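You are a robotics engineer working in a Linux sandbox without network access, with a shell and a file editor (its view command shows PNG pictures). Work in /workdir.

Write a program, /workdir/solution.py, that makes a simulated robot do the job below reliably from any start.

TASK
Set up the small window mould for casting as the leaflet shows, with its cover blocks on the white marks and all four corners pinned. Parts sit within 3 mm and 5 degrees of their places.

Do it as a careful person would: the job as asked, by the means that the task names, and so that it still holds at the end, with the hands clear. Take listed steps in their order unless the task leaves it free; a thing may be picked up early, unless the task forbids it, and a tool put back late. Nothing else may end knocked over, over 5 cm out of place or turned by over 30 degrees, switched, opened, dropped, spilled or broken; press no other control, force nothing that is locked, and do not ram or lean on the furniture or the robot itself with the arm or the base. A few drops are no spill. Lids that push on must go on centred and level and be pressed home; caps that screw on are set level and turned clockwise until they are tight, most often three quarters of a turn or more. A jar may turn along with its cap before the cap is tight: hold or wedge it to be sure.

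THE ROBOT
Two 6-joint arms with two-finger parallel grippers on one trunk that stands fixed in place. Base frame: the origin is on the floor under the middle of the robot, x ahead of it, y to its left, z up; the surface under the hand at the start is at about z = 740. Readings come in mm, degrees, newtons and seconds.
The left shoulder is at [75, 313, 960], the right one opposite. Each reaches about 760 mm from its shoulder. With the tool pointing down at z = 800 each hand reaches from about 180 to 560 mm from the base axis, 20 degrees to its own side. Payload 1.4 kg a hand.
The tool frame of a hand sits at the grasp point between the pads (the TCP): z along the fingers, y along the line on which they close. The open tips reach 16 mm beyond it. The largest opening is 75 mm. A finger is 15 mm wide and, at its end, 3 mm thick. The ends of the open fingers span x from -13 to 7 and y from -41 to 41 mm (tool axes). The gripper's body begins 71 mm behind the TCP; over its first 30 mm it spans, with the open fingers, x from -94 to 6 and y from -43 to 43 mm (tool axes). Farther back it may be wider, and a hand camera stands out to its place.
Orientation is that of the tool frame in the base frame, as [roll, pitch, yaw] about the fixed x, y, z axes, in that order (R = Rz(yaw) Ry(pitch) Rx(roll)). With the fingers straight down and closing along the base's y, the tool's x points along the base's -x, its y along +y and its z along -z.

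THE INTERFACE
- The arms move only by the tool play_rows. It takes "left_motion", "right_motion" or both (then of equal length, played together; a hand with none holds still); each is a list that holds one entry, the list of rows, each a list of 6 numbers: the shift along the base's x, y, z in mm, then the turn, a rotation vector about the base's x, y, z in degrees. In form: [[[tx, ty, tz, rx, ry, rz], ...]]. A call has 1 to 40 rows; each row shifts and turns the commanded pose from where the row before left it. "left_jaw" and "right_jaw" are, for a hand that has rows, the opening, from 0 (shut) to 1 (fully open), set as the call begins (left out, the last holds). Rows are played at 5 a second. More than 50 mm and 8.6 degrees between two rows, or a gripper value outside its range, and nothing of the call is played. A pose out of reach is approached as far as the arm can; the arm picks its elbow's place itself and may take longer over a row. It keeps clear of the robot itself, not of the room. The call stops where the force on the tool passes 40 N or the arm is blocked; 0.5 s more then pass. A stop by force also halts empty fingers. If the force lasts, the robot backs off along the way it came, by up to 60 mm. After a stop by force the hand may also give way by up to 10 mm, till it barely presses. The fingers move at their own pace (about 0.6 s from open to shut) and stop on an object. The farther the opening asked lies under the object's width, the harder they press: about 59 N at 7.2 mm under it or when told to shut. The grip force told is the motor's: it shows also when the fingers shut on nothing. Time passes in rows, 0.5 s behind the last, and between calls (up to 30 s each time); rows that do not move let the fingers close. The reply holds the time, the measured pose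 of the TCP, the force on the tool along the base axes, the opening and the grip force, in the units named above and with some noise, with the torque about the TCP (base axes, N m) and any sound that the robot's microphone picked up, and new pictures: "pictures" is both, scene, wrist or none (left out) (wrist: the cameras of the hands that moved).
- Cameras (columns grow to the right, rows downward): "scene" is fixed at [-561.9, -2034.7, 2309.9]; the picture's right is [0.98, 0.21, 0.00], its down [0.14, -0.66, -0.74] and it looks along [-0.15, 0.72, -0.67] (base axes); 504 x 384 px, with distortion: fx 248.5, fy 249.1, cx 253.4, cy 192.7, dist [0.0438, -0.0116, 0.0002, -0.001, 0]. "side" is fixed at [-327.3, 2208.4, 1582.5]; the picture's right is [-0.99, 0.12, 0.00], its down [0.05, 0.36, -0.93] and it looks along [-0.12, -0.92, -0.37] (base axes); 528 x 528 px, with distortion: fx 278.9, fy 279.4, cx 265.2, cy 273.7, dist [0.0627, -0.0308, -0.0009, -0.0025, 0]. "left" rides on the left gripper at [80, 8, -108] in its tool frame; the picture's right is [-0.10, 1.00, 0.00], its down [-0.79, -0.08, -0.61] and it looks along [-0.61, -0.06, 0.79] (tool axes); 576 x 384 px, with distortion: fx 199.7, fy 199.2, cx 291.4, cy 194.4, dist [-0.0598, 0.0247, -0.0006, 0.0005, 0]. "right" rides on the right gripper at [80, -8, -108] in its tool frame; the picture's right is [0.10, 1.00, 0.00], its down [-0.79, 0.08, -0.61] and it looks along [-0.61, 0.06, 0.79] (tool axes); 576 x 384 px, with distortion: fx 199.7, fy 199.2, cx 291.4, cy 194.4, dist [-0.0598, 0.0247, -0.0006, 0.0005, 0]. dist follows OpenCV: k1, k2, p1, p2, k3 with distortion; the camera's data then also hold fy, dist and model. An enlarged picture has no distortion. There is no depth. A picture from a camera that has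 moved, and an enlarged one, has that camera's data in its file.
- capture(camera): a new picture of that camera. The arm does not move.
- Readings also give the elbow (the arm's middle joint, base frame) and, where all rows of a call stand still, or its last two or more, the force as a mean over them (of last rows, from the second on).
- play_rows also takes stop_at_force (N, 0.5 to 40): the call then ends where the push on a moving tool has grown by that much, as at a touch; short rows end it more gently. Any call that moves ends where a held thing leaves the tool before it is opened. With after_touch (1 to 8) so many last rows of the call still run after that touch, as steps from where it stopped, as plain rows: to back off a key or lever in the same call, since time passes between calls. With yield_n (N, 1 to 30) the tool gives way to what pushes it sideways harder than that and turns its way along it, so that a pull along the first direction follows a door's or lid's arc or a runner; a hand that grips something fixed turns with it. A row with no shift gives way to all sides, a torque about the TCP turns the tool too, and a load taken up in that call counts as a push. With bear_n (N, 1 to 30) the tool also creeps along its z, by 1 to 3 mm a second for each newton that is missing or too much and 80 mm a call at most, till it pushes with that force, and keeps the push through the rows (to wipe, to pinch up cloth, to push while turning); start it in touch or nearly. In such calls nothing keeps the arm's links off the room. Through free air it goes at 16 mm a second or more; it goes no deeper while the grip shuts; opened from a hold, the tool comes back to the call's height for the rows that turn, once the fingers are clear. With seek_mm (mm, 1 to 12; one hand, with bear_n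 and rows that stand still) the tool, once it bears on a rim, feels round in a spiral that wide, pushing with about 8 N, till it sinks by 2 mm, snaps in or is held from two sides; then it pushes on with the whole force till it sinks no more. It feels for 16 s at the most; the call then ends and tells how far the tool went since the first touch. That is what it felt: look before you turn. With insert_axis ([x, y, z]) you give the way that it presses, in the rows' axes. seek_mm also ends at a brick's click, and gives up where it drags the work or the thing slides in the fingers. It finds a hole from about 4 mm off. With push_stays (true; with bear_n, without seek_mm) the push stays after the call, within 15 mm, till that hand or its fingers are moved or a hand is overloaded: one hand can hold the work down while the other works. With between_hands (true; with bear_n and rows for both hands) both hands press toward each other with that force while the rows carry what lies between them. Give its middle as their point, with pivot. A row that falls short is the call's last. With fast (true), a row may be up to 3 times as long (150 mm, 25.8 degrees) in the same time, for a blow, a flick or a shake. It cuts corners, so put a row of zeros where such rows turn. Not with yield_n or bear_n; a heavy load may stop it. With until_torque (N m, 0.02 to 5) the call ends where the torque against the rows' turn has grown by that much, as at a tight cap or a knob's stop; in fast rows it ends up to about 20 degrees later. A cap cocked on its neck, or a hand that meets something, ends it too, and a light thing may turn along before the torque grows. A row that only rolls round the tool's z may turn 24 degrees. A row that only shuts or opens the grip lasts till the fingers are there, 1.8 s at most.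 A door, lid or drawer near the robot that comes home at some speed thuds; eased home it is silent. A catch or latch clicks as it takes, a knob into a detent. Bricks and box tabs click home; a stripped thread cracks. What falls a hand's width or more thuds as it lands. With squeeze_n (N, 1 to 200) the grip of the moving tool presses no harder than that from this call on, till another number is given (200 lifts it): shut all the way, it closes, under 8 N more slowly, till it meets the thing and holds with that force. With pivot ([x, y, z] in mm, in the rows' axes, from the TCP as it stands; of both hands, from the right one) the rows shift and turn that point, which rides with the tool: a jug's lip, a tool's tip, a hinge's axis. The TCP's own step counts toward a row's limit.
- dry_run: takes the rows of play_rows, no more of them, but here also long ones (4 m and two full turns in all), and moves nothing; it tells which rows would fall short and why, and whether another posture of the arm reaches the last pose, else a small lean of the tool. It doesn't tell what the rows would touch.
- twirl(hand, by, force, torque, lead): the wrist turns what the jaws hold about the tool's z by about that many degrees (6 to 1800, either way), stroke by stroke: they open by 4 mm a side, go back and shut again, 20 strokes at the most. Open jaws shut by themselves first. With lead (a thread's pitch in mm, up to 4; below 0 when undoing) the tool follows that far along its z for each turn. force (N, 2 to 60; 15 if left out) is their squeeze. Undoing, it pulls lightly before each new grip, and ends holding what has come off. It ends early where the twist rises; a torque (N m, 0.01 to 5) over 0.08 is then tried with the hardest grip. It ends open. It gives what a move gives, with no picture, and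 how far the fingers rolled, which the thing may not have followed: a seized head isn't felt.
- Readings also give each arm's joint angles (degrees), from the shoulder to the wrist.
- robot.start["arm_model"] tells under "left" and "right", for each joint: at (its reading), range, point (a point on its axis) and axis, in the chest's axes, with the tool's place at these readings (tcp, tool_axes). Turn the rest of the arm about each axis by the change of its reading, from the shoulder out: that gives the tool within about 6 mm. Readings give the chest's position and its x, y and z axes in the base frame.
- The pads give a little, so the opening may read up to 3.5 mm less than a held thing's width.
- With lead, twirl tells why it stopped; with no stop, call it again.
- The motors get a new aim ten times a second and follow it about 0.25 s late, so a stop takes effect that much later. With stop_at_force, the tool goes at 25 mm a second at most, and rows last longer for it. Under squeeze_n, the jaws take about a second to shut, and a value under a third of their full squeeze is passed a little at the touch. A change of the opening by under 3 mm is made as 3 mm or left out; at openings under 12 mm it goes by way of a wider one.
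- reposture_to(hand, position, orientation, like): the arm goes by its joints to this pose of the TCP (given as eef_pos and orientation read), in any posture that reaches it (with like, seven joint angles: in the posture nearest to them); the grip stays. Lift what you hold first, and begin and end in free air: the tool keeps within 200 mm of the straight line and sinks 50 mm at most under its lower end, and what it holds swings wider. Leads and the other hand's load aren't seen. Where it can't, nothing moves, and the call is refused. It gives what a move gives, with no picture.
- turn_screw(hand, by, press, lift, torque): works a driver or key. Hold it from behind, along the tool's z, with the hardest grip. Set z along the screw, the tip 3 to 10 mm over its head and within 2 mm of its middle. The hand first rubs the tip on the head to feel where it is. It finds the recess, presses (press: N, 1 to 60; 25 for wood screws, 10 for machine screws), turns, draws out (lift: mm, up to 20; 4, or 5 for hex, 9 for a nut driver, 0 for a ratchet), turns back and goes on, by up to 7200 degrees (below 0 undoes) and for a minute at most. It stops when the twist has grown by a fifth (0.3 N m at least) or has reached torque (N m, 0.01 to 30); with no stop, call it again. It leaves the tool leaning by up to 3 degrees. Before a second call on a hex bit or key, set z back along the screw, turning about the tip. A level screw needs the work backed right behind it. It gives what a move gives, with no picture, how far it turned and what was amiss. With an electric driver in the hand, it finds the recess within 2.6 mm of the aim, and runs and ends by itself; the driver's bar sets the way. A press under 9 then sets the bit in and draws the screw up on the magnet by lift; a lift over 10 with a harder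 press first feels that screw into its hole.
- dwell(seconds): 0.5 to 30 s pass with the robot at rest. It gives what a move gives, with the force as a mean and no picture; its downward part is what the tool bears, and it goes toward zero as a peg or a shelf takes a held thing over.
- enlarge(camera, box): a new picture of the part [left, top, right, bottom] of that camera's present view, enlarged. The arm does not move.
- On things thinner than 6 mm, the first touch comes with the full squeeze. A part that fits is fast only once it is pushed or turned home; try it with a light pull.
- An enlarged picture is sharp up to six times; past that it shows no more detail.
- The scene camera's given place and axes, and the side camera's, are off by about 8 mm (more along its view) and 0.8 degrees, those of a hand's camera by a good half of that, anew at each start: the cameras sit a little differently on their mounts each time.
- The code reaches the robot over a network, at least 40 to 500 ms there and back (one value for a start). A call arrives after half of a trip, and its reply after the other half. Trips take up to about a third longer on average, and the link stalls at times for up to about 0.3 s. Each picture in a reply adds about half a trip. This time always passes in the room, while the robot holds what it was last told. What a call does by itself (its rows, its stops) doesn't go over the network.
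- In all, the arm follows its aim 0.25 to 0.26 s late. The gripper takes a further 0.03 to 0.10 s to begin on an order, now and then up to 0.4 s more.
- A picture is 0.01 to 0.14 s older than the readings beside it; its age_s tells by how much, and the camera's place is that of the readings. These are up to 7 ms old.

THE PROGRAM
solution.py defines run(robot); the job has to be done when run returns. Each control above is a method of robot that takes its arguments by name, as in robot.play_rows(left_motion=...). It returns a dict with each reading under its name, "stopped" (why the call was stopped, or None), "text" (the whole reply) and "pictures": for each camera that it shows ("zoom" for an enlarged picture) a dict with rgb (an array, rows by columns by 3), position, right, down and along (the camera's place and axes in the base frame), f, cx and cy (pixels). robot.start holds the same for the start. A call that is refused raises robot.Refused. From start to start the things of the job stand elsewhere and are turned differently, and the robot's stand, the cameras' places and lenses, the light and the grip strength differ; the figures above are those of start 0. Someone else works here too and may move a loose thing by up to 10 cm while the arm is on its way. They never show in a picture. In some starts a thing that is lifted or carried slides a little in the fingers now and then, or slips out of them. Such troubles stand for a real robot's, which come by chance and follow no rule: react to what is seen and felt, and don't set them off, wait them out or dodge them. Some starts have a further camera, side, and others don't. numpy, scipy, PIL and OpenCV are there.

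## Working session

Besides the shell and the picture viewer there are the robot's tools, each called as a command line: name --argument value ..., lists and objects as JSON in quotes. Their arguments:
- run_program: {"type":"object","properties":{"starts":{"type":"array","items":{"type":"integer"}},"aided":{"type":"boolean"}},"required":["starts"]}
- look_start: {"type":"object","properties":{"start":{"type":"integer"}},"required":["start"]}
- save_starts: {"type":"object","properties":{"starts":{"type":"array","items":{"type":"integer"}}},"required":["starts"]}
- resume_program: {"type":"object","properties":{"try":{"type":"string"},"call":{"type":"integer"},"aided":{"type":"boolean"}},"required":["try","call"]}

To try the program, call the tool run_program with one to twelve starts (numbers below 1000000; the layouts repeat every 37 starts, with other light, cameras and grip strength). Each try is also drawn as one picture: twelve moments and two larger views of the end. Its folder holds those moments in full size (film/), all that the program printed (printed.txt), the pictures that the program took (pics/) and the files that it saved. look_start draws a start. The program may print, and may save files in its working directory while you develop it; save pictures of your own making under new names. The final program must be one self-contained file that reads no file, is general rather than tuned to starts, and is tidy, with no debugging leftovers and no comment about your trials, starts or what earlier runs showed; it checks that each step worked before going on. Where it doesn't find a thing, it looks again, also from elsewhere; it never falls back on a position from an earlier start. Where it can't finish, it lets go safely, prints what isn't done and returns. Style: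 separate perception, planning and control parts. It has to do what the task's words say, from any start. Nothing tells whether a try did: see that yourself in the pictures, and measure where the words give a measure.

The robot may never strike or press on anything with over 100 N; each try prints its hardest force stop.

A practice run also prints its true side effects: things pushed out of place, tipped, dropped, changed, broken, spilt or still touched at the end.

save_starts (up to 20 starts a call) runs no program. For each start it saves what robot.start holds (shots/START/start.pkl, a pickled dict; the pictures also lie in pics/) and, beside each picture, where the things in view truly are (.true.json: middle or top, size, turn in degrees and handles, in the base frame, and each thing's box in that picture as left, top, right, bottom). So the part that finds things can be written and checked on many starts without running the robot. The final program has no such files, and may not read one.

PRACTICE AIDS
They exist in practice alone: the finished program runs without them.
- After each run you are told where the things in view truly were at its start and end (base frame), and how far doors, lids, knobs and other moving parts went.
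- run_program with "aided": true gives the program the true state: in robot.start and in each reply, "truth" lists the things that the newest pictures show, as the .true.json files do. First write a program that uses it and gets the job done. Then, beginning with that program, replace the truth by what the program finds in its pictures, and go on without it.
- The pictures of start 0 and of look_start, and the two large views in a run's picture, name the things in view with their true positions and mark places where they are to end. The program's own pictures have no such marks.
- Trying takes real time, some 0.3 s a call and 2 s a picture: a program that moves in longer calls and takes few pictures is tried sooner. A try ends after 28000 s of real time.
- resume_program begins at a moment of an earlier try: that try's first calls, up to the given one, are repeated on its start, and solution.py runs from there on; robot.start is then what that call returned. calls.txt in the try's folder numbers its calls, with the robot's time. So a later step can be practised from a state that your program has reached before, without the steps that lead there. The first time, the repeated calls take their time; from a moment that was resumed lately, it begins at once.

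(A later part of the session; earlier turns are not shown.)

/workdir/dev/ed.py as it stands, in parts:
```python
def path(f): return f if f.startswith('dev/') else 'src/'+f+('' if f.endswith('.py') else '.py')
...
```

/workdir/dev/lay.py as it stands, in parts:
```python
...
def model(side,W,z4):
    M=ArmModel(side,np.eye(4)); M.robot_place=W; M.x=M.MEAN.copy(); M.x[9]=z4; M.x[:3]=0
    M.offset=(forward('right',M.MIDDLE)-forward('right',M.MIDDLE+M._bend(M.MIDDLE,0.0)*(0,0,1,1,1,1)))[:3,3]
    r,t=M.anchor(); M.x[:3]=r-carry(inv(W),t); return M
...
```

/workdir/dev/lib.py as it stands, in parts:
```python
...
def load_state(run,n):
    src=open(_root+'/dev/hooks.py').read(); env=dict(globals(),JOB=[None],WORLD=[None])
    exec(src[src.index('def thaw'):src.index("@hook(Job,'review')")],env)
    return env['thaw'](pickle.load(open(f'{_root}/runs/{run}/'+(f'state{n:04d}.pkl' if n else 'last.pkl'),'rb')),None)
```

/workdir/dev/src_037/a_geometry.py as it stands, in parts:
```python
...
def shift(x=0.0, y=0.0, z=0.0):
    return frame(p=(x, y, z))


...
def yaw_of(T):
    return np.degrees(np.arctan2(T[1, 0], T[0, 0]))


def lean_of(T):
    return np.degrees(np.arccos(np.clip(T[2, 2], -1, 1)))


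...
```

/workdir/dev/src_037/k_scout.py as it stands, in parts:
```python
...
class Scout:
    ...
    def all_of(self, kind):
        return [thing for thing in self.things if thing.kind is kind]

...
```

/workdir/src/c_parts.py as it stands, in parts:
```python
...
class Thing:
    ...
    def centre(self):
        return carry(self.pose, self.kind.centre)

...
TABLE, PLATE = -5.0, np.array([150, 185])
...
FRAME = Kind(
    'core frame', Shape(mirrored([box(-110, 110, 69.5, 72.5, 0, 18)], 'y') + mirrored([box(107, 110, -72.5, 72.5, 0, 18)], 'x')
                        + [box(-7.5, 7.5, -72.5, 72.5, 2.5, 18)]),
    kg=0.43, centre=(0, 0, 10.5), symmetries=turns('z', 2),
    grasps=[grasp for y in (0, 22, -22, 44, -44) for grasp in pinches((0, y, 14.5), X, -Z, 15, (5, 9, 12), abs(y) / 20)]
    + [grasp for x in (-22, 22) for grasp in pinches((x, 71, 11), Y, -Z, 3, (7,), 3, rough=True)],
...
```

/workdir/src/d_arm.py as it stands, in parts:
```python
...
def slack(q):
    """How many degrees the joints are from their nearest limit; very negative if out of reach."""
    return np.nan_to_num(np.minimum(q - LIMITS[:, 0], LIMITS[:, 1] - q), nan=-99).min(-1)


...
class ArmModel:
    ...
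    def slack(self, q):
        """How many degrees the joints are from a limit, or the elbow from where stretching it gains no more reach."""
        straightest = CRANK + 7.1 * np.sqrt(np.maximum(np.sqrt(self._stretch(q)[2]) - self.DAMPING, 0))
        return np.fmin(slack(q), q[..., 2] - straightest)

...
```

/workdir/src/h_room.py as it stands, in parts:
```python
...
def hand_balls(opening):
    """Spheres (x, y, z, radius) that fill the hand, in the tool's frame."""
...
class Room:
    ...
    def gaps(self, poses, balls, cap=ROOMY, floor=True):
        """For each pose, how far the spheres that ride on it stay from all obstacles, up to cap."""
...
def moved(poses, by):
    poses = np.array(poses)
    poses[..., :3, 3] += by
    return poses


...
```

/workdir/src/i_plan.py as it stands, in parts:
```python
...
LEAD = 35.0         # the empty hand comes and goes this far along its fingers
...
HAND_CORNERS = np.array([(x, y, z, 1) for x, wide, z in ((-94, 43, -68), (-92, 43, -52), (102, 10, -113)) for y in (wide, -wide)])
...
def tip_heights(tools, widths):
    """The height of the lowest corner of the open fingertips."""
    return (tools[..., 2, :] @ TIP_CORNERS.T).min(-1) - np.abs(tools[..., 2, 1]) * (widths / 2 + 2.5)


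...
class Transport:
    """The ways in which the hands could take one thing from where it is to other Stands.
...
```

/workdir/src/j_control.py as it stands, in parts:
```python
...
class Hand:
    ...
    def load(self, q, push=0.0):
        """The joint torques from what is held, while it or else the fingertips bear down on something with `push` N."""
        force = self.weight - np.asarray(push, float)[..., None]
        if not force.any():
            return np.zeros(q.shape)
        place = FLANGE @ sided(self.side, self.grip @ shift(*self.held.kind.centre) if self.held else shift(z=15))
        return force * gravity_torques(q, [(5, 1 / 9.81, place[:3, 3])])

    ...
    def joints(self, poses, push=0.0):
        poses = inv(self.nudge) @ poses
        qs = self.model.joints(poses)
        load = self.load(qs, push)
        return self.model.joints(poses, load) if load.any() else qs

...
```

```bash
cd /workdir && export OMP_NUM_THREADS=1; for s in 1 5 15 16 19 29 32; do echo "== $s"; grep -n -i "PRINT\|trouble" runs/044_start$s/log.txt | cut -c1-150 | head -14; done; cat dev/hooks.py | head -140
```

```text
== 1
== 5
== 15
== 16
== 19
== 29
== 32

import pickle,contextlib,time,traceback,sys
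cv2.setNumThreads(1); np.set_printoptions(precision=1,suppress=True,linewidth=200)
WALL=collections.Counter(); DATA=[]; JOB=[None]; SPY=[None]; WORLD=[None]
TN={'cover block':'cover block','ribbed rod':'ribbed rod','grille bar':'short grille bar','core frame':'core frame','long wall':'long mould wall','short wall':'short mould wall','corner pin':'corner pin','bar rest':'bar rest','pin block':'pin block'}
def pack(p): return {k:(cv2.imencode('.jpg',np.ascontiguousarray(v[:,:,::-1]),[1,97])[1] if k=='rgb' else v) for k,v in p.items()}
class Spy:
    def __init__(s,r): s.r=r; s.start=r.start; s.Refused=r.Refused; s.n=0; s.t=0; s.pics=[]; s.truth=r.start.get('truth'); s.world(s.truth)
    def world(s,truth):
        for t in truth or []:
            if t['name']=='mould pallet' and WORLD[0] is None: WORLD[0]=inv(flat(*t['centre'][:2],745,wrap(t['yaw']+90,180)))
    def __getattr__(s,name):
        def call(**k):
            w=time.time(); out=getattr(s.r,name)(**k); key=name+'P'*bool(k.get('pictures')); WALL[key]+=time.time()-w; WALL['n'+key]+=1; s.n+=1; s.t=out.get('t',s.t)
            if out.get('stopped'): print('STOP',s.n,out['stopped'])
            for l in out['text'].split('\n'):
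                if 'out of reach' in l or 'short by' in l: print('SHORTROW',s.n,l[:400],[(h,out[h+'_eef_pos'],out[h+'_joint angles']) for h in SIDES if l.startswith(h)])
            snd=[l for l in out['text'].split('\n') if 'sound' in l.lower() or 'heard' in l.lower()]
            if snd: print('SOUND',s.n,snd)
            if k.get('pictures'): s.pics=[]; s.truth=out.get('truth'); s.world(s.truth)
            s.pics+=list((out.get('pictures') or {}).values()); s.last=out
            return out
        return call
def terr(thing):
    T=[t for t in SPY[0].truth or [] if t['name']==TN.get(thing.kind.name)]
    if not T or WORLD[0] is None: return ''
    c=carry(thing.pose,(thing.kind.shape.corners.min(0)+thing.kind.shape.corners.max(0))/2)
    t=min(T,key=lambda t:norm(carry(WORLD[0],t['centre'])-c)); return f" err{c-carry(WORLD[0],t['centre'])} yaw{wrap(yaw_of(thing.pose)-t['yaw']-yaw_of(WORLD[0]),180):.0f} tilt{t['tilt']}"
def state(): return [(t.kind.name,t.pose,t.goal is not None) for t in JOB[0].things]
def hook(owner,name):
    def deco(f):
        old=getattr(owner,name) if owner else globals()[name]
        new=lambda *a,**k: f(old,*a,**k)
        setattr(owner,name,new) if owner else globals().__setitem__(name,new)
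    return deco
@hook(Hand,'shoot')
def _(old,self,focus=()):
    shot=old(self,focus); shot.n=self.robot.n
    shot.rec=dict(n=self.robot.n,side=self.side,q=self.q,opening=self.opening,pics=[pack(p) for p in self.robot.pics],truth=self.robot.truth,camera0=shot.camera,cov0=shot.cov,seat=self.model.seat,
                  held=self.held and (self.held.kind.name,self.grip),things=state(),measures=[])
    DATA.append(shot.rec); return shot
CALLS=[]
@hook(Hand,'_read')
def _(old,self,reply):
    out=old(self,reply)
    if hasattr(self,'aim'): CALLS.append(dict(n=self.robot.n,side=self.side,by=[f.name for f in traceback.extract_stack(limit=9) if f.name not in('_','<lambda>')],q=self.q,aim=backward(self.side,self.aim),bias=self.bias,load=self.load(self.q),tool=self.tool,force=reply[self.side+'_wrist_force'],opening=self.opening))
    return out
ROUTES=[]
@hook(Hand,'travel')
def _(old,self,qs,gaps,rest=3): ROUTES.append(dict(n=self.robot.n,side=self.side,tools=self.tools(qs).astype(np.float32),gaps=gaps,held=self.held and self.held.kind.name)); return old(self,qs,gaps,rest)
@hook(Scout,'__init__')
def _(old,self,robot): JOB[0]=self; old(self,robot)
@hook(Scout,'look')
def _(old,self,hand,focus=()):
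    shot=old(self,hand,focus); shot.rec.update(camera=shot.camera,cov=shot.cov,fixed=shot.fixed,hands=[(p,m) for _,p,m in shot.hands],things=state())
    if self.is_bare: print(f'    look {shot.n} {hand.side[0]} '+(f"fix{untwist(inv(shot.rec['camera0'])@shot.camera)}" if shot.fixed else 'free'))
    return shot
@hook(None,'measure')
def _(old,shot,thing,things,cov,starts=None):
    before,c0=thing.pose,thing.centre; cam=shot.camera; scov=shot.cov; fit,cov2=old(shot,thing,things,cov,starts)
    shot.rec['measures'].append(dict(index=things.index(thing),before=before,after=thing.pose,cov=cov,starts=starts,camera=cam,camera2=shot.camera,scov=scov))
    print(f'      measure n{fit.count} sup{fit.support:.2f} sc{fit.score:.0f} d{np.r_[thing.centre-c0,step(before,thing.pose)[3:]]} sig{np.sqrt(np.diag(cov2))[:3]} cam{carry(shot.camera@inv(cam),c0)-c0}'+terr(thing)); return fit,cov2
@hook(Hand,'settle')
def _(old,self,*a,**k):
    n=self.robot.n; miss=old(self,*a,**k); print(f'    settle {self.robot.n} x{self.robot.n-n} {miss}'); return miss
@hook(None,'find_things')
def _(old,chart,kind,things,count,fallen=False,phantoms=()):
    F=old(chart,kind,things,count,fallen,phantoms)
    print(f'  stock {kind.name}',[(*t.centre[:2].round(),*np.round(t.dev,2)) for t in F].__repr__().replace('np.float64','').replace('np.float32',''),'FALLEN' if fallen else '' if len(F)>=count else 'SHORT'); return F
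@hook(Scout,'identify')
def _(old,self,thing):
    try: old(self,thing)
    except Missing: print(f'  IDENT {SPY[0].n} no {thing.kind.name} at {thing.centre.round()}'); raise
    print(f'  IDENT {SPY[0].n} {thing.kind.name} at {thing.centre.round()} z-axis {thing.pose[:3,2]}'+terr(thing))
@hook(Worker,'carry_out')
def _(old,self,m):
    f=lambda P:f"{carry(P,m.thing.kind.centre)[:2].round()} lean{180-lean_of(P@m.grasp.tool):.0f}"
    print(f'MOVE {SPY[0].n} {m.thing.kind.name} {m.hand.side} risk{m.risk:.1f} {f(m.start)} -> {f(m.end)} '+('goal' if m.goal is not None else 'handover' if m.onward else 'stage')+f' grip{carry(inv(m.grasp.tool),m.thing.kind.centre)} askew{int(m.grasp.rough)}'); old(self,m)
    m=m.onward or m
    print(f'  CHECK {SPY[0].n} off {m.thing.centre-carry(m.end,m.thing.kind.centre)}',np.array(m.thing.misfit(m.end)))
@hook(Worker,'pick')
def _(old,self,m): old(self,m); print(f'  picked {SPY[0].n} opening {m.hand.opening}')
@hook(Worker,'lower')
def _(old,self,hand,tools,press):
    ok=old(self,hand,tools,press); print(f'  lower {SPY[0].n} {ok} {step(tools[-1],hand.tools(hand.q,hand.weight if press else 0))}'); return ok
@hook(Job,'judge')
def _(old,self,thing,goal,strict):
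    ok=old(self,thing,goal,strict)
    if not ok and not self.move or self.move and self.move.thing is not thing: print(f'REVIEW {SPY[0].n} {thing.kind.name} {ok} {thing.centre-carry(goal,thing.kind.centre)}',np.array(thing.misfit(goal)))
    return ok
KINDS={k.name:k for k in STEPS+(RACK,PIN_BLOCK,MOULD,TRUNK,BENCH_BACK)}
def freeze(J):
    gi=lambda t,g:None if g is None else [x is g for x in t.kind.goals].index(True)
    return dict(n=SPY[0].n,world=WORLD[0],things=[(t.kind.name,t.pose,gi(t,t.goal),gi(t,t.bound_for)) for t in J.things],bare=J.is_bare and J.is_bare.args,
        lost=[(t.kind.name,t.pose) for t in J.lost],doubtful=[J.things.index(t) for t in J.doubtful if t in J.things],
        hands=[{**{k:v for k,v in h.__dict__.items() if k not in('robot','model','held')},'model':dict(h.model.__dict__,sightings=list(h.model.sightings)),'held':h.held and J.things.index(h.held)} for h in J.hands],
        rest={k:v for k,v in J.__dict__.items() if k in('rng','floor')})
def thaw(S,robot):
    J=Job.__new__(Job); J.__dict__.update(S['rest']); JOB[0]=J; WORLD[0]=S['world']; J.things=[]; J.hands=[]; J.robot=robot
    for n,P,g,*b in S['things']:
        t=Thing(KINDS[n],P); t.goal,t.bound_for=(None if x is None else t.kind.goals[x] for x in (g,(b or [None])[0])); J.things.append(t)
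    J.trunk,J.mould=J.things[:2]; J.is_bare=S['bare'] and functools.partial(look_up,*S['bare'])
    J.planner,J.move,J.setbacks,J.phantoms=Planner(J),None,collections.Counter(),[]; J.lost=[Thing(KINDS[n],P) for n,P in S.get('lost',[])]; J.doubtful=[J.things[i] for i in S.get('doubtful',[])]
    for d in S['hands']:
        h=Hand.__new__(Hand); h.halts=0; h.__dict__.update(d); h.robot=robot; h.model=ArmModel.__new__(ArmModel); h.model.__dict__.update(d['model']); h.model.offset=d['model'].get('offset',np.zeros(3)); 'offset' in d['model'] or [h.model.refit() for _ in range(3)]; h.held=d['held'] and J.things[d['held']]; J.hands.append(h)
    return J
@hook(Job,'review')
def _(old,self):
    pickle.dump(freeze(self),open(f'state{SPY[0].n:04d}.pkl','wb')); print(f'STATE {SPY[0].n} cpu {time.process_time():.0f}')
    if sum(self.setbacks.values())>DEV_SETBACKS or SPY[0].n>DEV_CALLS: raise RuntimeError('dev limit')
    return old(self)
@hook(Job,'free_hands')
def _(old,self):
    if any(h.held or h.adrift for h in self.hands): print('RECOVER',SPY[0].n,[(h.held and h.held.kind.name,h.adrift,h.opening) for h in self.hands])
    old(self)
DEV_SETBACKS=12; DEV_CALLS=1900
_run=run; PROFILE=False
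def run(robot):
    import cProfile; prof=cProfile.Profile(time.process_time) if PROFILE else cProfile.Profile(); PROFILE and prof.enable()
    t0=time.process_time(); spy=SPY[0]=Spy(robot)
    with open('log.txt','w',buffering=1) as f, contextlib.redirect_stdout(f):
        try: (globals().get('experiment') or _run)(spy)
        except Exception as e: print('EXC',repr(e),[f'{x.name}:{x.lineno}' for x in traceback.extract_tb(e.__traceback__) if x.name not in('_','<lambda>')])
        finally:
            J=JOB[0]; print('calls',spy.n,'t',spy.t,'cpu',round(time.process_time()-t0),'placed',sum(t.goal is not None for t in J.things))
            prof.disable(); prof.dump_stats('prof.out'); print('wall',{k:round(v) for k,v in WALL.items()})
            pickle.dump(freeze(J),open('last.pkl','wb'))
            pickle.dump(dict(shots=DATA,calls=CALLS,routes=ROUTES,models={h.side:h.model.__dict__ for h in J.hands},things=state(),world=WORLD[0]),open('data.pkl','wb'))
    print(''.join(open('log.txt').readlines()[-3:]))
```

```bash
cd /workdir && export OMP_NUM_THREADS=1; for s in 1 5 15 16 19 29 32; do echo "== $s"; grep -n "^[a-z]" runs/044_start$s/log.txt | grep -v "^[0-9]*:\(calls\|wall\)" | cut -c1-110 | head -14; done
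```

```text
== 1
103:the right arm stopped: stopped in row 13 (right hand): the force on the tool passed its limit at 40 N (the
111:a cover block is not where it was
244:a grille bar is off its place
262:a grille bar is off its place
317:no core frame can be taken to its place
329:no core frame can be taken to its place
341:no core frame can be taken to its place
== 5
51:the right arm stopped: stopped in row 24 (right hand): the held thing left the tool; the commanded pose is 
53:the right arm stopped: its fingers are empty
96:no cover block can be taken to its place
108:no cover block can be taken to its place
120:no cover block can be taken to its place
== 15
482:a corner pin is not where it was
499:a corner pin is not where it was
511:no corner pin can be taken to its place
533:no corner pin can be taken to its place
565:a corner pin is not where it was
577:no corner pin can be taken to its place
607:the left arm stopped: stopped in row 18 (left hand): the force on the tool passed its limit at 40 N (the r
== 16
92:a cover block is not where it was
112:a cover block is not where it was
131:a cover block is not where it was
143:no cover block can be taken to its place
163:the right arm stopped: stopped in row 19 (right hand): the force on the tool passed its limit at 40 N (the
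173:a cover block is not where it was
185:no cover block can be taken to its place
197:no cover block can be taken to its place
== 19
43:a cover block is off its place
196:a grille bar is off its place
231:a grille bar is off its place
494:a corner pin is not where it was
== 29
156:a ribbed rod is off its place
255:no core frame can be taken to its place
267:no core frame can be taken to its place
279:no core frame can be taken to its place
299:no core frame can be taken to its place
== 32
15:a cover block is not where it was
95:a cover block is off its place
200:a ribbed rod is off its place
322:no core frame can be taken to its place
334:no core frame can be taken to its place
346:no core frame can be taken to its place
358:no core frame can be taken to its place
```

```bash
cd /workdir && export OMP_NUM_THREADS=1; sed -n 300,325p runs/044_start1/log.txt | cut -c1-170; ls runs/044_start{1,29,32}/state* | tail -60 | tr '\n' ' ' | sed 's#runs/044_##g' | cut -c1-1500; cat dev/p1.py | head -60; cat dev/lib.py | head -70
```

```text
MOVE 531 grille bar right risk4.4 [  36. -301.] lean24 -> [  0. -66.] lean24 goal grip[-0.5  0.   8. ] askew0
    settle 534 x1 [-0.1  0.8  0.8  0.1  0.3 -0.1]
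    look 535 r fix[ 0.5 -0.1  0.4 -0.  -0.   0. ]
      measure n138 sup0.75 sc-1 d[-0.2  0.2 -0.  -0.   0.   0.1] sig[1.  0.4 0.3] cam[-0. -0.  0.] err[-0.9 -0.  -0. ] yaw-0 tilt0
    settle 536 x1 [ 0.8  1.1 -0.1 -0.  -0.2  0. ]
  picked 539 opening 11.2
    settle 542 x2 [ 0.3  0.5  2.2  0.2 -0.2 -0.1]
    look 543 r fix[-0.6  0.5  0.5 -0.1 -0.1  0. ]
    settle 545 x2 [ 0.3  0.2 -0.8  0.1 -0.2 -0. ]
    settle 547 x1 [-0.  -0.6  0.   0.2 -0.1 -0. ]
  lower 547 True [ 0.   0.6  1.  -0.2  0.1  0. ]
    look 553 r fix[-0.2  0.3  0.5 -0.1  0.2  0.1]
      measure n321 sup0.81 sc-1 d[ 0.6  0.3  0.   0.  -0.   0.1] sig[1.2 0.1 0.3] cam[ 0. -0.  0.] err[0.6 0.3 0.4] yaw0 tilt0
    look 557 r fix[ 0.2 -0.1  0.7  0.1 -0.   0. ]
      measure n509 sup0.85 sc-2 d[-0.4 -0.  -0.   0.  -0.  -0. ] sig[0.6 0.1 0.3] cam[0. 0. 0.] err[0.2 0.3 0.4] yaw0 tilt0
  CHECK 557 off [ 0.2  0.3 -0. ] [0.2 0.1]
STATE 557 cpu 183
no core frame can be taken to its place
STATE 557 cpu 183
    look 559 r fix[0.2 0.2 1.  0.1 0.2 0.1]
    look 561 r fix[-0.6  0.3 -0.  -0.1  0.1  0. ]
    look 563 r free
    look 565 r fix[-0.  -0.8  0.5 -0.1 -0.   0. ]
  stock core frame [((265.0), (-17.0), (0.95), (0.2)), ((274.0), (83.0), (0.58), (0.49))] FALLEN
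    look 569 r fix[-0.1 -1.  -0.2  0.2 -0.1  0. ]
      measure n2296 sup0.97 sc916 d[-0.1  0.8  0.7  0.1 -0.5  0.1] sig[0.2 0.2 0.4] cam[ 0. -0. -0.] err[0.3 0.4 0. ] yaw1 tilt0
start1/state0075.pkl start1/state0101.pkl start1/state0131.pkl start1/state0160.pkl start1/state0186.pkl start1/state0206.pkl start1/state0219.pkl start1/state0230.pkl start1/state0276.pkl start1/state0300.pkl start1/state0326.pkl start1/state0365.pkl start1/state0407.pkl start1/state0438.pkl start1/state0468.pkl start1/state0497.pkl start1/state0527.pkl start1/state0557.pkl start1/state0573.pkl start1/state0589.pkl start29/state0077.pkl start29/state0102.pkl start29/state0130.pkl start29/state0153.pkl start29/state0176.pkl start29/state0198.pkl start29/state0226.pkl start29/state0259.pkl start29/state0297.pkl start29/state0323.pkl start29/state0364.pkl start29/state0395.pkl start29/state0427.pkl start29/state0453.pkl start29/state0469.pkl start29/state0485.pkl start29/state0515.pkl start32/state0075.pkl start32/state0081.pkl start32/state0121.pkl start32/state0147.pkl start32/state0176.pkl start32/state0203.pkl start32/state0227.pkl start32/state0252.pkl start32/state0277.pkl start32/state0308.pkl start32/state0330.pkl start32/state0360.pkl start32/state0390.pkl start32/state0429.pkl start32/state0466.pkl start32/state0492.pkl start32/state0520.pkl start32/state0549.pkl start32/state0566.pkl start32/state0582.pkl start32/state0598.pkl 
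import sys; sys.path.insert(0,'dev')
from lib import *
class FakeHand:
    STIFFNESS=Hand.STIFFNESS; held=None; q=PARKED
    def __init__(s,m): s.model=m; s.side=m.side
def fake(things,hands):
    J=Scout.__new__(Scout); J.phantoms=[]; J.things,J.hands,J.rng,J.floor,J.is_bare=things,hands,np.random.default_rng(0),TABLE,lambda f:np.ones(f.shape[:2]); return J
def simulate(things,hands,steps=None):
    J=fake(things,hands); P=Planner(J); out=[]
    for k in STEPS:
        if str(STEPS.index(k)) not in (steps or os.environ.get('K','0123456')):
            for t,g in zip(J.all_of(k),k.goals): t.pose=g; t.goal=g
            continue
        line=k.name.split()[0][:5]+':'; t0=time.time()
        for _ in range(14):
            loose=[t for t in J.all_of(k) if t.goal is None]
            if not J.open_goals(k) or not loose: break
            m=P.next_move(k)
            if m is None:
                line+=' FAIL['+' '.join('%.0f,%.0f:%.1f'%(*t.centre[:2],Transport(J,t,[],0).awkwardness) for t in loose)+']'
                for t,g in zip(loose,J.open_goals(k)): t.pose=g; t.goal=g
                break
            lean=lambda T:180-lean_of(T@m.grasp.tool)
            line+=f' {m.hand.side[0]}{m.risk:.1f}({lean(m.start):.0f},{lean(m.end):.0f})'+('HANDOVER' if m.onward else '*' if m.grasp.rough else '')+('' if m.thing.kind is k else m.thing.kind.name)+('' if m.goal is not None else '>%.0f,%.0f'%tuple(m.end[:2,3]))
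            m=m.onward or m
            m.thing.pose=m.end; m.thing.goal=m.goal
        out.append(line+(f' {time.time()-t0:.0f}s' if time.time()-t0>5 else ''))
    return out
def scene(s):
    D=pickle.load(open(RUNS[s]+'/data.pkl','rb'))
    return [Thing(KINDS[n],P) for n,P in pickle.load(open(f'dev/found{s}.pkl','rb'))],[FakeHand(m) for m in models_of(D).values()]
if __name__=='__main__':
  for s in map(int,sys.argv[1:]): print(s,' | '.join(simulate(*scene(s))),flush=True)
import glob,os,pickle,json,time,sys
_root=os.path.dirname(os.path.dirname(os.path.abspath(__file__)))
for _f in sorted(glob.glob(_root+'/src/*.py')): exec(compile(open(_f).read(),_f,'exec'))
np.set_printoptions(precision=2,suppress=True,linewidth=170)
def loadpic(f):
    d=json.load(open(f.replace('.png','.json')))
    for k in ('position','right','down','along'): d[k]=np.array(d[k])
    d['rgb']=cv2.imread(f)[:,:,::-1].copy()
    return d
def given(p):
    U,_,V=np.linalg.svd(np.c_[p['right'],p['down'],p['along']]); return frame(U@V,p['position'])
def save(f,rgb): cv2.imwrite(f,np.ascontiguousarray(rgb[:,:,::-1]))
def overlay(view,sights,x,k=1,w=None):
    im=cv2.resize(view.rgb,None,fx=k,fy=k,interpolation=cv2.INTER_CUBIC); n=0
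    for s in sights:
        if s.view is not view: continue
        if not s.choose(x): continue
        s.slopes(x,np.eye(7))
        st,ex=s.scan(4); good=(st*np.exp(-.5*(ex/.7)**2)).max(1)>.3
        for u,g in zip(s.pixels,good):
            a,b=np.rint((u+.5)*k-.5).astype(int); im[b:b+(2 if k>1 else 1),a:a+(2 if k>1 else 1)]=(0,255,0) if g else (255,0,0)
    return im
def grid(ims,cols,f='pics/mont.png'):
    ims=list(ims)
    while len(ims)%cols: ims.append(ims[0]*0)
    save(f,np.vstack([np.hstack(ims[i:i+cols]) for i in range(0,len(ims),cols)]))
def fit_geometry(builder,P,fixed,obs,widths=(2.5,2,1.5,1,1,.8),prior=1.5,blockers=lambda o:[],verbose=True):
    """obs: list of dict(views=[View], rel=pose in camera)."""
    P=dict(P); names=[k for k in P if k not in fixed]
    for width in widths:
        B=Shape(*builder(P)); V0=B.corners; dV=[]
        for k in names:
            Q=dict(P);Q[k]+=.01; dV.append((corners_of(*builder(Q))-V0)/.01)
        dV=np.array(dV); dP=dV[:,B.ends[:,0]]*(1-B.fraction)[None,:,None]+dV[:,B.ends[:,1]]*B.fraction[None,:,None]
        H=np.eye(len(names))/prior**2; g=np.zeros(len(names)); keep=[]; sup=[]; rs=[]
        for o in obs:
            Js=[];Ks=[];ws=[];ms=[]
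            for v in o['views']:
                s=Sight(v,B,lambda x:o['rel']@twist(x),blockers(o))
                if not s.choose(np.zeros(6)): continue
                J=np.stack([s.offsets(.001*c)/.001 for c in np.eye(6)],1)
                K=np.stack([((v.project(carry(o['rel'],B.points[s.index]+.01*d[s.index]))-s.pixels)*s.normal).sum(1)/.01 for d in dP],1)
                st,ex=s.scan(int(3*width)+2); w=st*np.exp(-.5*(ex/width)**2); k=w.argmax(1); r=np.arange(len(k))
                Js.append(J);Ks.append(K);ws.append(w[r,k]);ms.append(np.clip(ex[r,k],-20,20))
            if not Js: continue
            J,K,w,m=np.vstack(Js),np.vstack(Ks),np.hstack(ws),np.hstack(ms)
            A=inv(J.T@(J*w[:,None])+np.eye(6)*.1); Bm=J.T@(K*w[:,None]); b=J.T@(w*m)
            H+=K.T@(K*w[:,None])-Bm.T@A@Bm; g+=K.T@(w*m)-Bm.T@A@b; keep.append((o,A,Bm,b)); sup.append(np.mean(w>.3)); rs.append(np.sqrt((w*m*m).sum()/w.sum()))
        d=np.linalg.solve(H,g)*1.3
        for k,x in zip(names,d): P[k]+=x
        for o,A,Bm,b in keep: o['rel']=o['rel']@twist(A@(b*1.3-Bm@d))
        if verbose: print('w',width,'sup',np.mean(sup).round(3),'rms',np.mean(rs).round(3),'maxstep',np.abs(d).max().round(2))
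    sg=np.sqrt(np.diag(inv(H)))
    print(', '.join(f'{k}={P[k]:.2f}'+(f'(±{s:.2f})' if s>.1 else '') for k,s in zip(names,sg)))
    return P
def survey(s):
    D=pickle.load(open(f'runs/010_start{s}/data.pkl','rb'))
    for d in D:
        for p in d['pics']: p['rgb']=cv2.imdecode(p['rgb'],1)
    return D
SURVEYED=[0,1,3,5,8,10,12,15,16,20,30,34]
def loadrun(f):
    D=pickle.load(open(f,'rb'))
    for d in D:
        for p in d['pics']: p['rgb']=cv2.imdecode(p['rgb'],1)
    return D

def corners_of(S,O=(),bores=()): return np.vstack(list(S)+list(O)+[ring(x,y,z,r) for _,x,y,*e,r in bores for z in e])
def loaddata(f):
    D=pickle.load(open(f+'/data.pkl','rb'))
```

```bash
cd /workdir && cat src/h_room.py src/j_control.py
```

```text
# ============================================================================ planning: free space and routes

@functools.lru_cache(64)
def hand_balls(opening):
    """Spheres (x, y, z, radius) that fill the hand, in the tool's frame."""
    rows = ((13.5, 1.7, -5.5), (10.5, 2, -8), (6.5, 2.4, -10.5), (2, 2.8, -15), (-3, 3.2, -19), (-9, 4, -23), (-17, 5.3, -32),
            (-27, 8, -40), (-41, 11.5, -56), (-57, 14, -78))
    finger = [(x, r, z, r) for z, r, far in rows for x in np.linspace(far, 6.5 - r, 4 if z > 5 else 5)]
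    finger += [(x, y, 15.5, 0) for x in (6, -6.5) for y in (0, 2.5)] + [(-84, y, -52, 10) for y in (5, 18)]
    finger = np.array(finger) + (0, opening / 2, 0, 0)
    body = [(x, y, -86, 19) for x in (-79, -56, -32, -9) for y in (-34, -11, 11, 34)]
    body += [(x, y, z, 9) for x in (-90, 2) for y in (-43, 43) for z in (-75, -97)]
    body += [(-44, 0, -125, 36), (-44, 0, -166, 45), (60, 0, -126, 14), (25, 0, -126, 14)]
    body += [(89, y, -124, 17) for y in (-16, 0, 16)]
    return np.vstack([finger, finger * (1, -1, 1, 1), body])


def held_balls(kind, grip):
    return np.c_[carry(grip, kind.outline), np.zeros(len(kind.outline))]


def arm_boxes(model, q):
    """An arm's upper arm, forearm and hand as (pose, boxes)."""
    links = link_frames(q)
    return [(model.stand @ sided(model.side, links[1]), np.array([[(-55, -55, 0), (55, 55, 264)]])),
            (model.stand @ sided(model.side, links[2]), np.array([[(-115, -60, -60), (60, 60, 315)]])),
            (model.tool(q), np.array([[(-115, -75, -230), (127, 75, -58)], [(-95, -32, -58), (10, 32, -22)], [(-38, -16, -22), (10, 16, 18)]]))]


class Room:
    """Obstacles, as posed boxes over a level floor."""

    ROOMY = 34.0

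    def __init__(self, posed_boxes, floor=TABLE):
        self.floor, self.boxes = floor, []
        for pose, boxes in posed_boxes:
            for low, high in boxes:
                corners = carry(pose, box(*np.c_[low, high].ravel()))
                self.boxes.append((inv(pose @ shift(*(low + high) / 2)), (high - low) / 2, corners.min(0), corners.max(0)))

    def gaps(self, poses, balls, cap=ROOMY, floor=True):
        """For each pose, how far the spheres that ride on it stay from all obstacles, up to cap."""
        centres = (poses[:, :3, :3] @ balls[:, :3].T + poses[:, :3, 3:]).transpose(1, 0, 2).reshape(3, -1).astype(np.float32)
        radii = np.tile(balls[:, 3], len(poses)).astype(np.float32)
        gap = np.minimum(centres[2] - radii - (self.floor if floor else -np.inf), cap)
        lows, highs = centres - (radii + cap), centres + (radii + cap)
        least, most = lows.min(1), highs.max(1)
        for back, half, low, high in self.boxes:
            if (least < high).all() and (most > low).all():
                near = np.flatnonzero((lows[2] < high[2]) & (highs[0] > low[0]) & (lows[0] < high[0])
                                      & (highs[1] > low[1]) & (lows[1] < high[1]))
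                outside = np.abs(carry(back, centres[:, near].T)) - half
                distance = norm(np.maximum(outside, 0), axis=1) + np.minimum(outside.max(1, initial=-99), 0)
                gap[near] = np.minimum(gap[near], distance - radii[near])
        return gap.reshape(len(poses), -1).min(1)


BODY = Room([(np.eye(4), TRUNK.boxes)])


def body_gaps(side, qs, balls, cap=Room.ROOMY):
    """How far the hand is from where its controller, which goes by the readings, halts it before the trunk."""
    poses, gaps = forward(side, qs), np.full(len(qs), float(cap))
    near = poses[:, 0, 3] < 350
    if near.any():
        gaps[near] = BODY.gaps(poses[near], balls, cap + 8) - 8
    return gaps


def moved(poses, by):
    poses = np.array(poses)
    poses[..., :3, 3] += by
    return poses


def stride(poses, qs):
    """The size of the steps between neighbouring poses: mm, with turns counted in."""
    chord = norm(np.diff(poses[:, :3, :3], axis=0), axis=(1, 2)) / np.sqrt(8)
    return np.max([norm(np.diff(poses[:, :3, 3], axis=0), axis=1), 10 * np.degrees(np.arcsin(np.minimum(chord, 1))),
                   5 * np.abs(np.diff(qs, axis=0)).max(1)], axis=0)


def plan_route(hand, room, balls, goal, rng, least=4.0):
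    """Joint readings from where the hand is to the goal readings, with the gap at each, or None.

    A lazily checked roadmap of poses around both ends and between them. Narrow stretches cost more,
    and so do, as the search goes on, the legs that are still unchecked.
    """
    ends = np.array([hand.q, goal])
    A, B = hand.tools(ends)

    def gaps_at(qs):
        return np.minimum(room.gaps(hand.tools(qs), balls), body_gaps(hand.side, qs, balls))

    least = min(least, gaps_at(ends).min() - 0.7)
    for spread in (1.0, 2.5):
        vias = [moved(T, heading * length) for T in (A, B) for length in (35, 75, 130)
                for heading in (Z, X, -T[:3, 2], unit(X + Z), unit(X + Y + Z), unit(X - Y + Z))]
        vias += [moved(T, rng.normal(size=3) * (25, 25, 10)) for T in (A, B) for _ in range(int(8 * (spread - 1)))]
        for share in rng.uniform(size=int(16 * spread ** 2)):
            via = moved(stepped(A, step(A, B) * share), rng.normal(size=3) * (45, 45, 0) * spread)
            vias.append(moved(via, (0, 0, max(rng.uniform(90, 130 + 70 * spread) - via[2, 3], 0))))
        nodes = hand.joints(np.array(vias))
        nodes = nodes[hand.model.slack(nodes) > 2]
        nodes = np.vstack([ends, nodes[gaps_at(nodes) > least] if len(nodes) else nodes])
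        places = hand.tools(nodes)[:, :3, 3]
        lengths = 15 + np.maximum(norm(places[:, None] - places, axis=2), 5 * np.abs(nodes[:, None] - nodes).max(2))
        costs, checked = np.full(lengths.shape, np.nan), {}
        for count in range(250):
            guess = np.where(np.isnan(costs), lengths * (1 + count / 10 + (count / 50) ** 3), costs)
            total, before = dijkstra(np.where(np.isfinite(guess), guess, 0), indices=1, return_predecessors=True)
            if not np.isfinite(total[0]):
                break
            chain = [0]
            while chain[-1] != 1:
                chain.append(before[chain[-1]])
            legs = list(zip(chain, chain[1:]))
            fresh = [leg for leg in legs if leg not in checked]
            if not fresh:
                return tuple(np.concatenate([checked[leg][k] for leg in legs]) for k in (0, 1))
            i, j = fresh[-(count % 2)]
            qs = np.linspace(nodes[i], nodes[j], int(lengths[i, j] / 7) + 2)
            gaps = gaps_at(qs)
            checked[i, j], checked[j, i] = (qs, gaps), (qs[::-1], gaps[::-1])
            tight = np.mean(10 * (1 - gaps / Room.ROOMY) ** 2 + 70 * np.exp(-np.maximum(gaps, 0) / 5))
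            costs[i, j] = costs[j, i] = lengths[i, j] * (1 + tight) if gaps.min() > least else np.inf
    return None


# ============================================================================ planning: where to look from

DOWN = np.diag([-1.0, 1.0, -1.0])


def tool_turn(yaw, lean, roll=0.0):
    """Fingers down, leaning forward by `lean` and sideways by `roll`, heading `yaw`."""
    return rot('z', yaw) @ rot('y', -lean) @ rot('x', roll) @ DOWN


def viewpoints(hand, room, targets, distances, rng, count=600, least=20.0):
    """Random, reachable and free tool poses whose camera has one of the targets in front of the fingers."""
    shoulder, poses = hand.model.shoulder_place, []
    for target in targets[rng.integers(len(targets), size=count)]:
        heading = np.degrees(np.arctan2(*(target - shoulder)[1::-1]))
        R = tool_turn(heading + rng.uniform(-80, 80), rng.uniform(-35, 45), rng.normal() * 14)
        gaze = unit(np.array([rng.normal() * 0.25, rng.uniform(-0.6, -0.25), 1]))
        poses.append(frame(R, target - R @ carry(hand.model.seat, gaze * rng.uniform(*distances))))
    poses = np.array(poses)
    qs = hand.joints(poses)
    poses = poses[(slack(qs) > 7) & (qs[:, 2] > 42)]
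    if len(poses):
        poses = poses[room.gaps(poses, hand_balls(40), cap=least + 1) > least]
    return poses[body_gaps(hand.side, hand.joints(poses), hand_balls(40), 9) > 8] if len(poses) else poses

# ============================================================================ control: one hand

class Trouble(Exception):
    """A step did not go as planned."""


class Hand:
    """Moves one arm and takes its pictures. Poses are true ones in the world; q are joint readings.

    The joints stick, so slow moves carry a dither that is just strong enough to free them.
    """

    DITHER, DITHER_PER_TORQUE = np.array([0.55, 0.35, -0.62, 0.46, 0.5, 0.38]), np.array([0, 0.095, 0, 0, 0, 0])
    STIFFNESS = np.array([1.4, 1.4, 1.4, 0.17, 0.17, 0.17])
    FULL_OPENING = 75.0

    def __init__(self, robot, side):
        self.robot, self.side = robot, side
        self.held, self.grip, self.held_width, self.nudge, self.wood = None, None, 0.0, np.eye(4), []
        self._read(robot.start)
        self.model = ArmModel(side, inv(self.reading) @ camera_pose(robot.start['pictures'][side]))
        self.aim, self.bias, self.adrift, self.halts = self.reading, np.zeros(6), True, 0

    def _read(self, reply):
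        turn = Rotation.from_euler('xyz', reply[self.side + '_orientation'], degrees=True)
        self.reading = frame(turn.as_matrix(), reply[self.side + '_eef_pos'])
        self.q, self.opening = backward(self.side, self.reading), reply[self.side + '_opening']
        self.posture = [float(angle) for angle in reply[self.side + '_joint angles']]
        self._place_held()
        return reply

    def _call(self, control, **arguments):
        try:
            return self._read(getattr(self.robot, control)(**arguments))
        except self.robot.Refused as refusal:
            self.aim, self.adrift = self.reading, True
            raise Trouble(f'the {self.side} arm refused: {refusal}') from None

    def _place_held(self):
        if self.held:
            self.held.pose = self.tool @ self.grip

    @property
    def weight(self):
        return 9.81 * self.held.kind.kg if self.held else 0.0

    def load(self, q, push=0.0):
        """The joint torques from what is held, while it or else the fingertips bear down on something with `push` N."""
        force = self.weight - np.asarray(push, float)[..., None]
        if not force.any():
            return np.zeros(q.shape)
        place = FLANGE @ sided(self.side, self.grip @ shift(*self.held.kind.centre) if self.held else shift(z=15))
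        return force * gravity_torques(q, [(5, 1 / 9.81, place[:3, 3])])

    def tools(self, q, push=0.0):
        """Tool poses for joint readings; nudge is what the last picture added to the arm's model."""
        return self.nudge @ self.model.tool(q, self.load(q, push))

    @property
    def tool(self):
        return self.tools(self.q)

    def believe(self, camera):
        """Takes the camera to be at this pose, for as long as the hand stays near."""
        self.nudge = camera @ inv(self.tool @ self.model.seat) @ self.nudge
        self._place_held()

    def joints(self, poses, push=0.0):
        poses = inv(self.nudge) @ poses
        qs = self.model.joints(poses)
        load = self.load(qs, push)
        return self.model.joints(poses, load) if load.any() else qs

    def reaches(self, poses, spare=0.5):
        return np.asarray(self.model.slack(self.joints(poses)) > spare)

    def within_reach(self, poses):
        """The poses, drawn in by a few mm where the arm falls short of them."""
        for _ in range(4):
            short = ~self.reaches(poses)
            if not short.any():
                return poses
            poses = moved(poses, short[..., None] * unit(self.model.shoulder_place - poses[..., :3, 3]))
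        raise Trouble(f'a pose is out of the {self.side} arm\'s reach')

    def _play(self, aims):
        """Sends the arm through joint aims, one row each, or several where a step is too long for a row."""
        rows = []
        for pose in forward(self.side, aims):
            for part in way(self.aim, pose, pace=34) if norm(step(self.aim, pose) * (1, 1, 1, 6, 6, 6)) > 48 else [pose]:
                row = step(self.aim, part).round(1)
                self.aim = stepped(self.aim, row)
                rows.append(row.tolist())
        for first in range(0, len(rows), 40):
            reply = self._call('play_rows', **{self.side + '_motion': [rows[first:first + 40]]})
            stopped = reply['stopped'] or ('out of reach' in reply['text'] and 'it does not get any farther')
            if stopped or (self.held and not self.still_holds()):
                self.aim, self.bias, self.adrift = self.reading, np.zeros(6), True
                raise Trouble(f'the {self.side} arm stopped: ' + (stopped or 'its fingers are empty'))

    def _aims(self, qs, push=0.0):
        return qs + self.bias - self.load(qs, push) / self.STIFFNESS

    def _dithered(self, aims, strength, rest):
        """The aims, with `rest` more rows at the last, shaken by a dither that dies away at the end."""
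        aims = np.vstack([aims, np.tile(aims[-1], (rest, 1))])
        strength = np.r_[strength * np.ones(len(aims) - rest), np.linspace(1.2, 0.8, rest - 2), 0.45, 0]
        torques = np.abs(gravity_torques(aims, LINK_MASSES) + self.load(aims))
        beat = (-1.0) ** np.arange(len(aims)) * strength
        return aims + beat[:, None] * (self.DITHER + self.DITHER_PER_TORQUE * torques)

    def resync(self):
        """Gives the arm, in free air, an absolute pose to hold, so that later rows add up from a known place."""
        aim = forward(self.side, self._aims(self.q))
        place, turn = aim[:3, 3].round(1), Rotation.from_matrix(aim[:3, :3]).as_euler('xyz', degrees=True).round(1)
        self._call('reposture_to', hand=self.side, position=place.tolist(), orientation=turn.tolist(), like=self.posture)
        self.aim, self.adrift, self.halts = frame(Rotation.from_euler('xyz', turn, degrees=True).as_matrix(), place), False, 0

    def travel(self, qs, gaps, rest=3):
        """Follows a route, the slower the less room there is."""
        aims = np.vstack([backward(self.side, self.aim), self._aims(qs[1:])])
        sizes = stride(forward(self.side, aims), aims) + 1e-3
        pace = np.interp(np.minimum(gaps[1:], gaps[:-1]), (8, 15, 25), (4, 8, 22 if self.held else 32))
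        way = np.cumsum(sizes) - sizes / 2
        pace = np.minimum(pace, 7 + 0.4 * np.minimum(way, sizes.sum() - way))
        pace = (pace + 0.4 * np.abs(way[:, None] - way)).min(1)
        clock = np.r_[0, np.cumsum(sizes / pace)]
        ticks = np.linspace(0, clock[-1], int(clock[-1]) + 2)[1:]
        rows = np.stack([np.interp(ticks, clock, column) for column in aims.T], 1)
        self._play(self._dithered(rows, np.interp(np.interp(ticks, clock[1:], pace), (8, 12), (1.1, 0)), rest))

    def glide(self, poses, push=0.0, rest=8, dither=1.2):
        """A slow move with one row for each pose."""
        qs = self.joints(self.within_reach(poses), push)
        self._play(self._dithered(self._aims(qs, push), dither, rest))

    def settle(self, pose, tolerance=0.9, tries=5):
        """Comes to rest at a pose close by, in free air. Returns what is left of the way there."""
        pose = self.within_reach(pose)
        for attempt in range(tries):
            self.glide(pose[None], rest=13)
            self.bias = np.clip(self.bias + (self.joints(pose) - self.q) * (0.8 if attempt == 0 else 0.5), -1.5, 1.5)
            miss = step(self.tool, pose)
            if norm(miss[:3] * (1, 1, 0.6)) < tolerance and norm(miss[3:]) < tolerance / 2:
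                break
        return miss

    def _stand_still(self, **options):
        return self._call('play_rows', **{self.side + '_motion': [[[0.0] * 6] * 2]}, **options)

    def set_jaw(self, width, squeeze=200):
        self._stand_still(squeeze_n=squeeze, **{self.side + '_jaw': min(width / self.FULL_OPENING, 1.0)})

    def close_on(self, thing, grasp):
        """Shuts the fingers. Tells whether they stand as they would on the thing, which then counts as held."""
        self.set_jaw(0, thing.kind.squeeze)
        if max(grasp.width * (0.55 if grasp.rough else 1) - 3.8, 1.0) < self.opening < grasp.width + 1.5 + 3 * grasp.rough:
            self.held, self.grip, self.held_width = thing, inv(grasp.tool), self.opening
            self._place_held()
        return self.held is not None

    def still_holds(self):
        return self.opening > 0.4 * self.held_width

    def shoot(self, focus=()):
        """A Shot from here, with an enlarged picture of each group of points in focus."""
        pictures = [self._stand_still(pictures='wrist')['pictures'][self.side]]
        camera, view = self.tool @ self.model.seat, View(pictures[0])
        size = np.array([view.width, view.height])
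        for points in focus:
            local = carry(inv(camera), points)
            pixels = view.project(local[view.shows(local)])
            if len(pixels):
                half = size / 2 * max(((np.ptp(pixels, axis=0) + 30) / size).max(), 0.22)
                middle = np.clip((pixels.min(0) + pixels.max(0)) / 2, half, size - half)
                if half[0] < 0.36 * size[0]:
                    corners = np.r_[middle - half, middle + half].round().astype(int).tolist()
                    pictures.append(self.robot.enlarge(camera=self.side, box=corners)['pictures']['zoom'])
        return Shot(pictures, camera, self.model.camera_spread(self.q), self.model.seat, self.opening)
```

```bash
cd /workdir && export OMP_NUM_THREADS=1; sed -n 70,140p dev/lib.py | grep -n "def " ; grep -n "def load_state" -A12 dev/lib.py; cat dev/lay.py | head -30; cat > dev/q2.py <<'E'
import sys; sys.path.insert(0,'dev')
from p1 import *
for s,n in ((1,557),(29,453),(32,549)):
    things,hands=load_state(f'runs/044_start{s}',n)[:2] if False else (None,None)
    S=pickle.load(open(f'runs/044_start{s}/state{n:04d}.pkl','rb'))
    for d in S['hands']: print(s,d['side'],'offset',d['model']['offset'].round(1),'zeros',d['model']['x'][6:12].round(1))
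E
python dev/q2.py
```

```text
5:def reshot(d,camera=None):
7:def triangulate(rays):
9:def truth_of(D):
15:def models_of(D):
19:def true_things(D):
35:def shots_of(D):
44:def load2(f):
46:def shot2(d):
53:def show_measure(d,k=-1,which='after'):
61:def show_all(d,k=0,scale=1):
65:def load_state(run,n):
67:    exec(src[src.index('def thaw'):src.index("@hook(Job,'review')")],env)
134:def load_state(run,n):
135-    src=open(_root+'/dev/hooks.py').read(); env=dict(globals(),JOB=[None],WORLD=[None])
136-    exec(src[src.index('def thaw'):src.index("@hook(Job,'review')")],env)
137-    return env['thaw'](pickle.load(open(f'{_root}/runs/{run}/'+(f'state{n:04d}.pkl' if n else 'last.pkl'),'rb')),None)
from p1 import *
def truth(s):
    out={}
    for f in glob.glob(f'shots/{s}/**/*.true.json',recursive=True):
        d=json.load(open(f)); d=d if isinstance(d,list) else next(v for v in d.values() if isinstance(v,list))
        for t in d: out[t['name'],tuple(np.round(t['centre'][:2]))]=t
    for r in glob.glob(f'runs/0[12]*_start{s}/data.pkl')[-1:] if os.environ.get('MORE') else ():
        D=pickle.load(open(r,'rb'))
    return list(out.values())
def model(side,W,z4):
    M=ArmModel(side,np.eye(4)); M.robot_place=W; M.x=M.MEAN.copy(); M.x[9]=z4; M.x[:3]=0
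    M.offset=(forward('right',M.MIDDLE)-forward('right',M.MIDDLE+M._bend(M.MIDDLE,0.0)*(0,0,1,1,1,1)))[:3,3]
    r,t=M.anchor(); M.x[:3]=r-carry(inv(W),t); return M
if __name__=='__main__':
    for s in range(37):
        T=truth(s); c=collections.Counter(t['name'] for t in T)
        b=[t['centre'][:2] for t in T if t['name']=='mould pallet']
        far=sorted([(round(min(norm(np.array(t['centre'][:2])-(60,y)) for y in (300,-300))),t['name'].split()[-1],*map(int,t['centre'][:2])) for t in T if t['name'] in NAMES],reverse=True)
        print(s,b,[c[n] for n in NAMES],[f for f in far if f[0]>625])
1 left offset [ 9.6  7.5 -0.1] zeros [-0.   0.9  0.5  1.8  2.2 -1.4]
1 right offset [-28.2  -2.7   6.3] zeros [ 0.   0.5  0.7 -7.4 -0.4  1.8]
29 left offset [-4.2  2.1  4. ] zeros [-0.   0.5  0.8 -1.8  0.2 -2.2]
29 right offset [ 5.3 -2.7  3.2] zeros [ 0.   1.   0.9  0.2 -0.5  1.4]
32 left offset [23.1 -4.2 -5.2] zeros [-0.   0.6  0.1  5.6 -1.9 -1.7]
32 right offset [-2.2 -3.3  1.6] zeros [ 0.   0.5  0.3 -0.8 -0.9  0.7]
```

```bash
cd /workdir && export OMP_NUM_THREADS=1; cat > dev/q2.py <<'E'
import sys; sys.path.insert(0,'dev')
from p1 import *
for s,n in ((1,557),(29,453),(32,549)):
    J=load_state(f'044_start{s}',n); t=J.all_of(FRAME)[0]; T=Transport(J,t)
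    print(s,t.centre.round(),yaw_of(t.pose).round(),'start min',T.start.risks.min(1))
    for h,room in zip(J.hands,T.rooms):
        tools=(t.pose@FRAME.symmetries[:,None]@T.tools).reshape(-1,4,4); W=np.tile(T.widths,2)
        sl=np.minimum.reduce([h.model.slack(h.model.joints(p)) for p in (tools,tools@shift(z=-LEAD),moved(tools,18*Z))])
        low=np.minimum(tip_heights(tools,W)+2,(tools[:,2]@HAND_CORNERS.T).min(1))-TABLE
        ok=np.flatnonzero(sl>0)
        print(' ',h.side,len(ok))
        for i in ok[np.argsort(-sl[ok])][:7]:
            print('    ',tools[i,:3,3].round(),'lean',round(180-lean_of(tools[i])),'z',tools[i,:3,2],'w',W[i],'slack %.1f low %.1f'%(sl[i],low[i]),'gap',room.gaps(np.array([tools[i],tools[i]@shift(z=-LEAD)]),hand_balls(W[i]+9),cap=12,floor=False),h.model.joints(tools[i]).round())
E
python dev/q2.py
```

```text
Traceback (most recent call last):
  File "/workdir/dev/q2.py", line 4, in <module>
    J=load_state(f'044_start{s}',n); t=J.all_of(FRAME)[0]; T=Transport(J,t)
                                       ~~~~~~~~~~~~~~~^^^
IndexError: list index out of range
```

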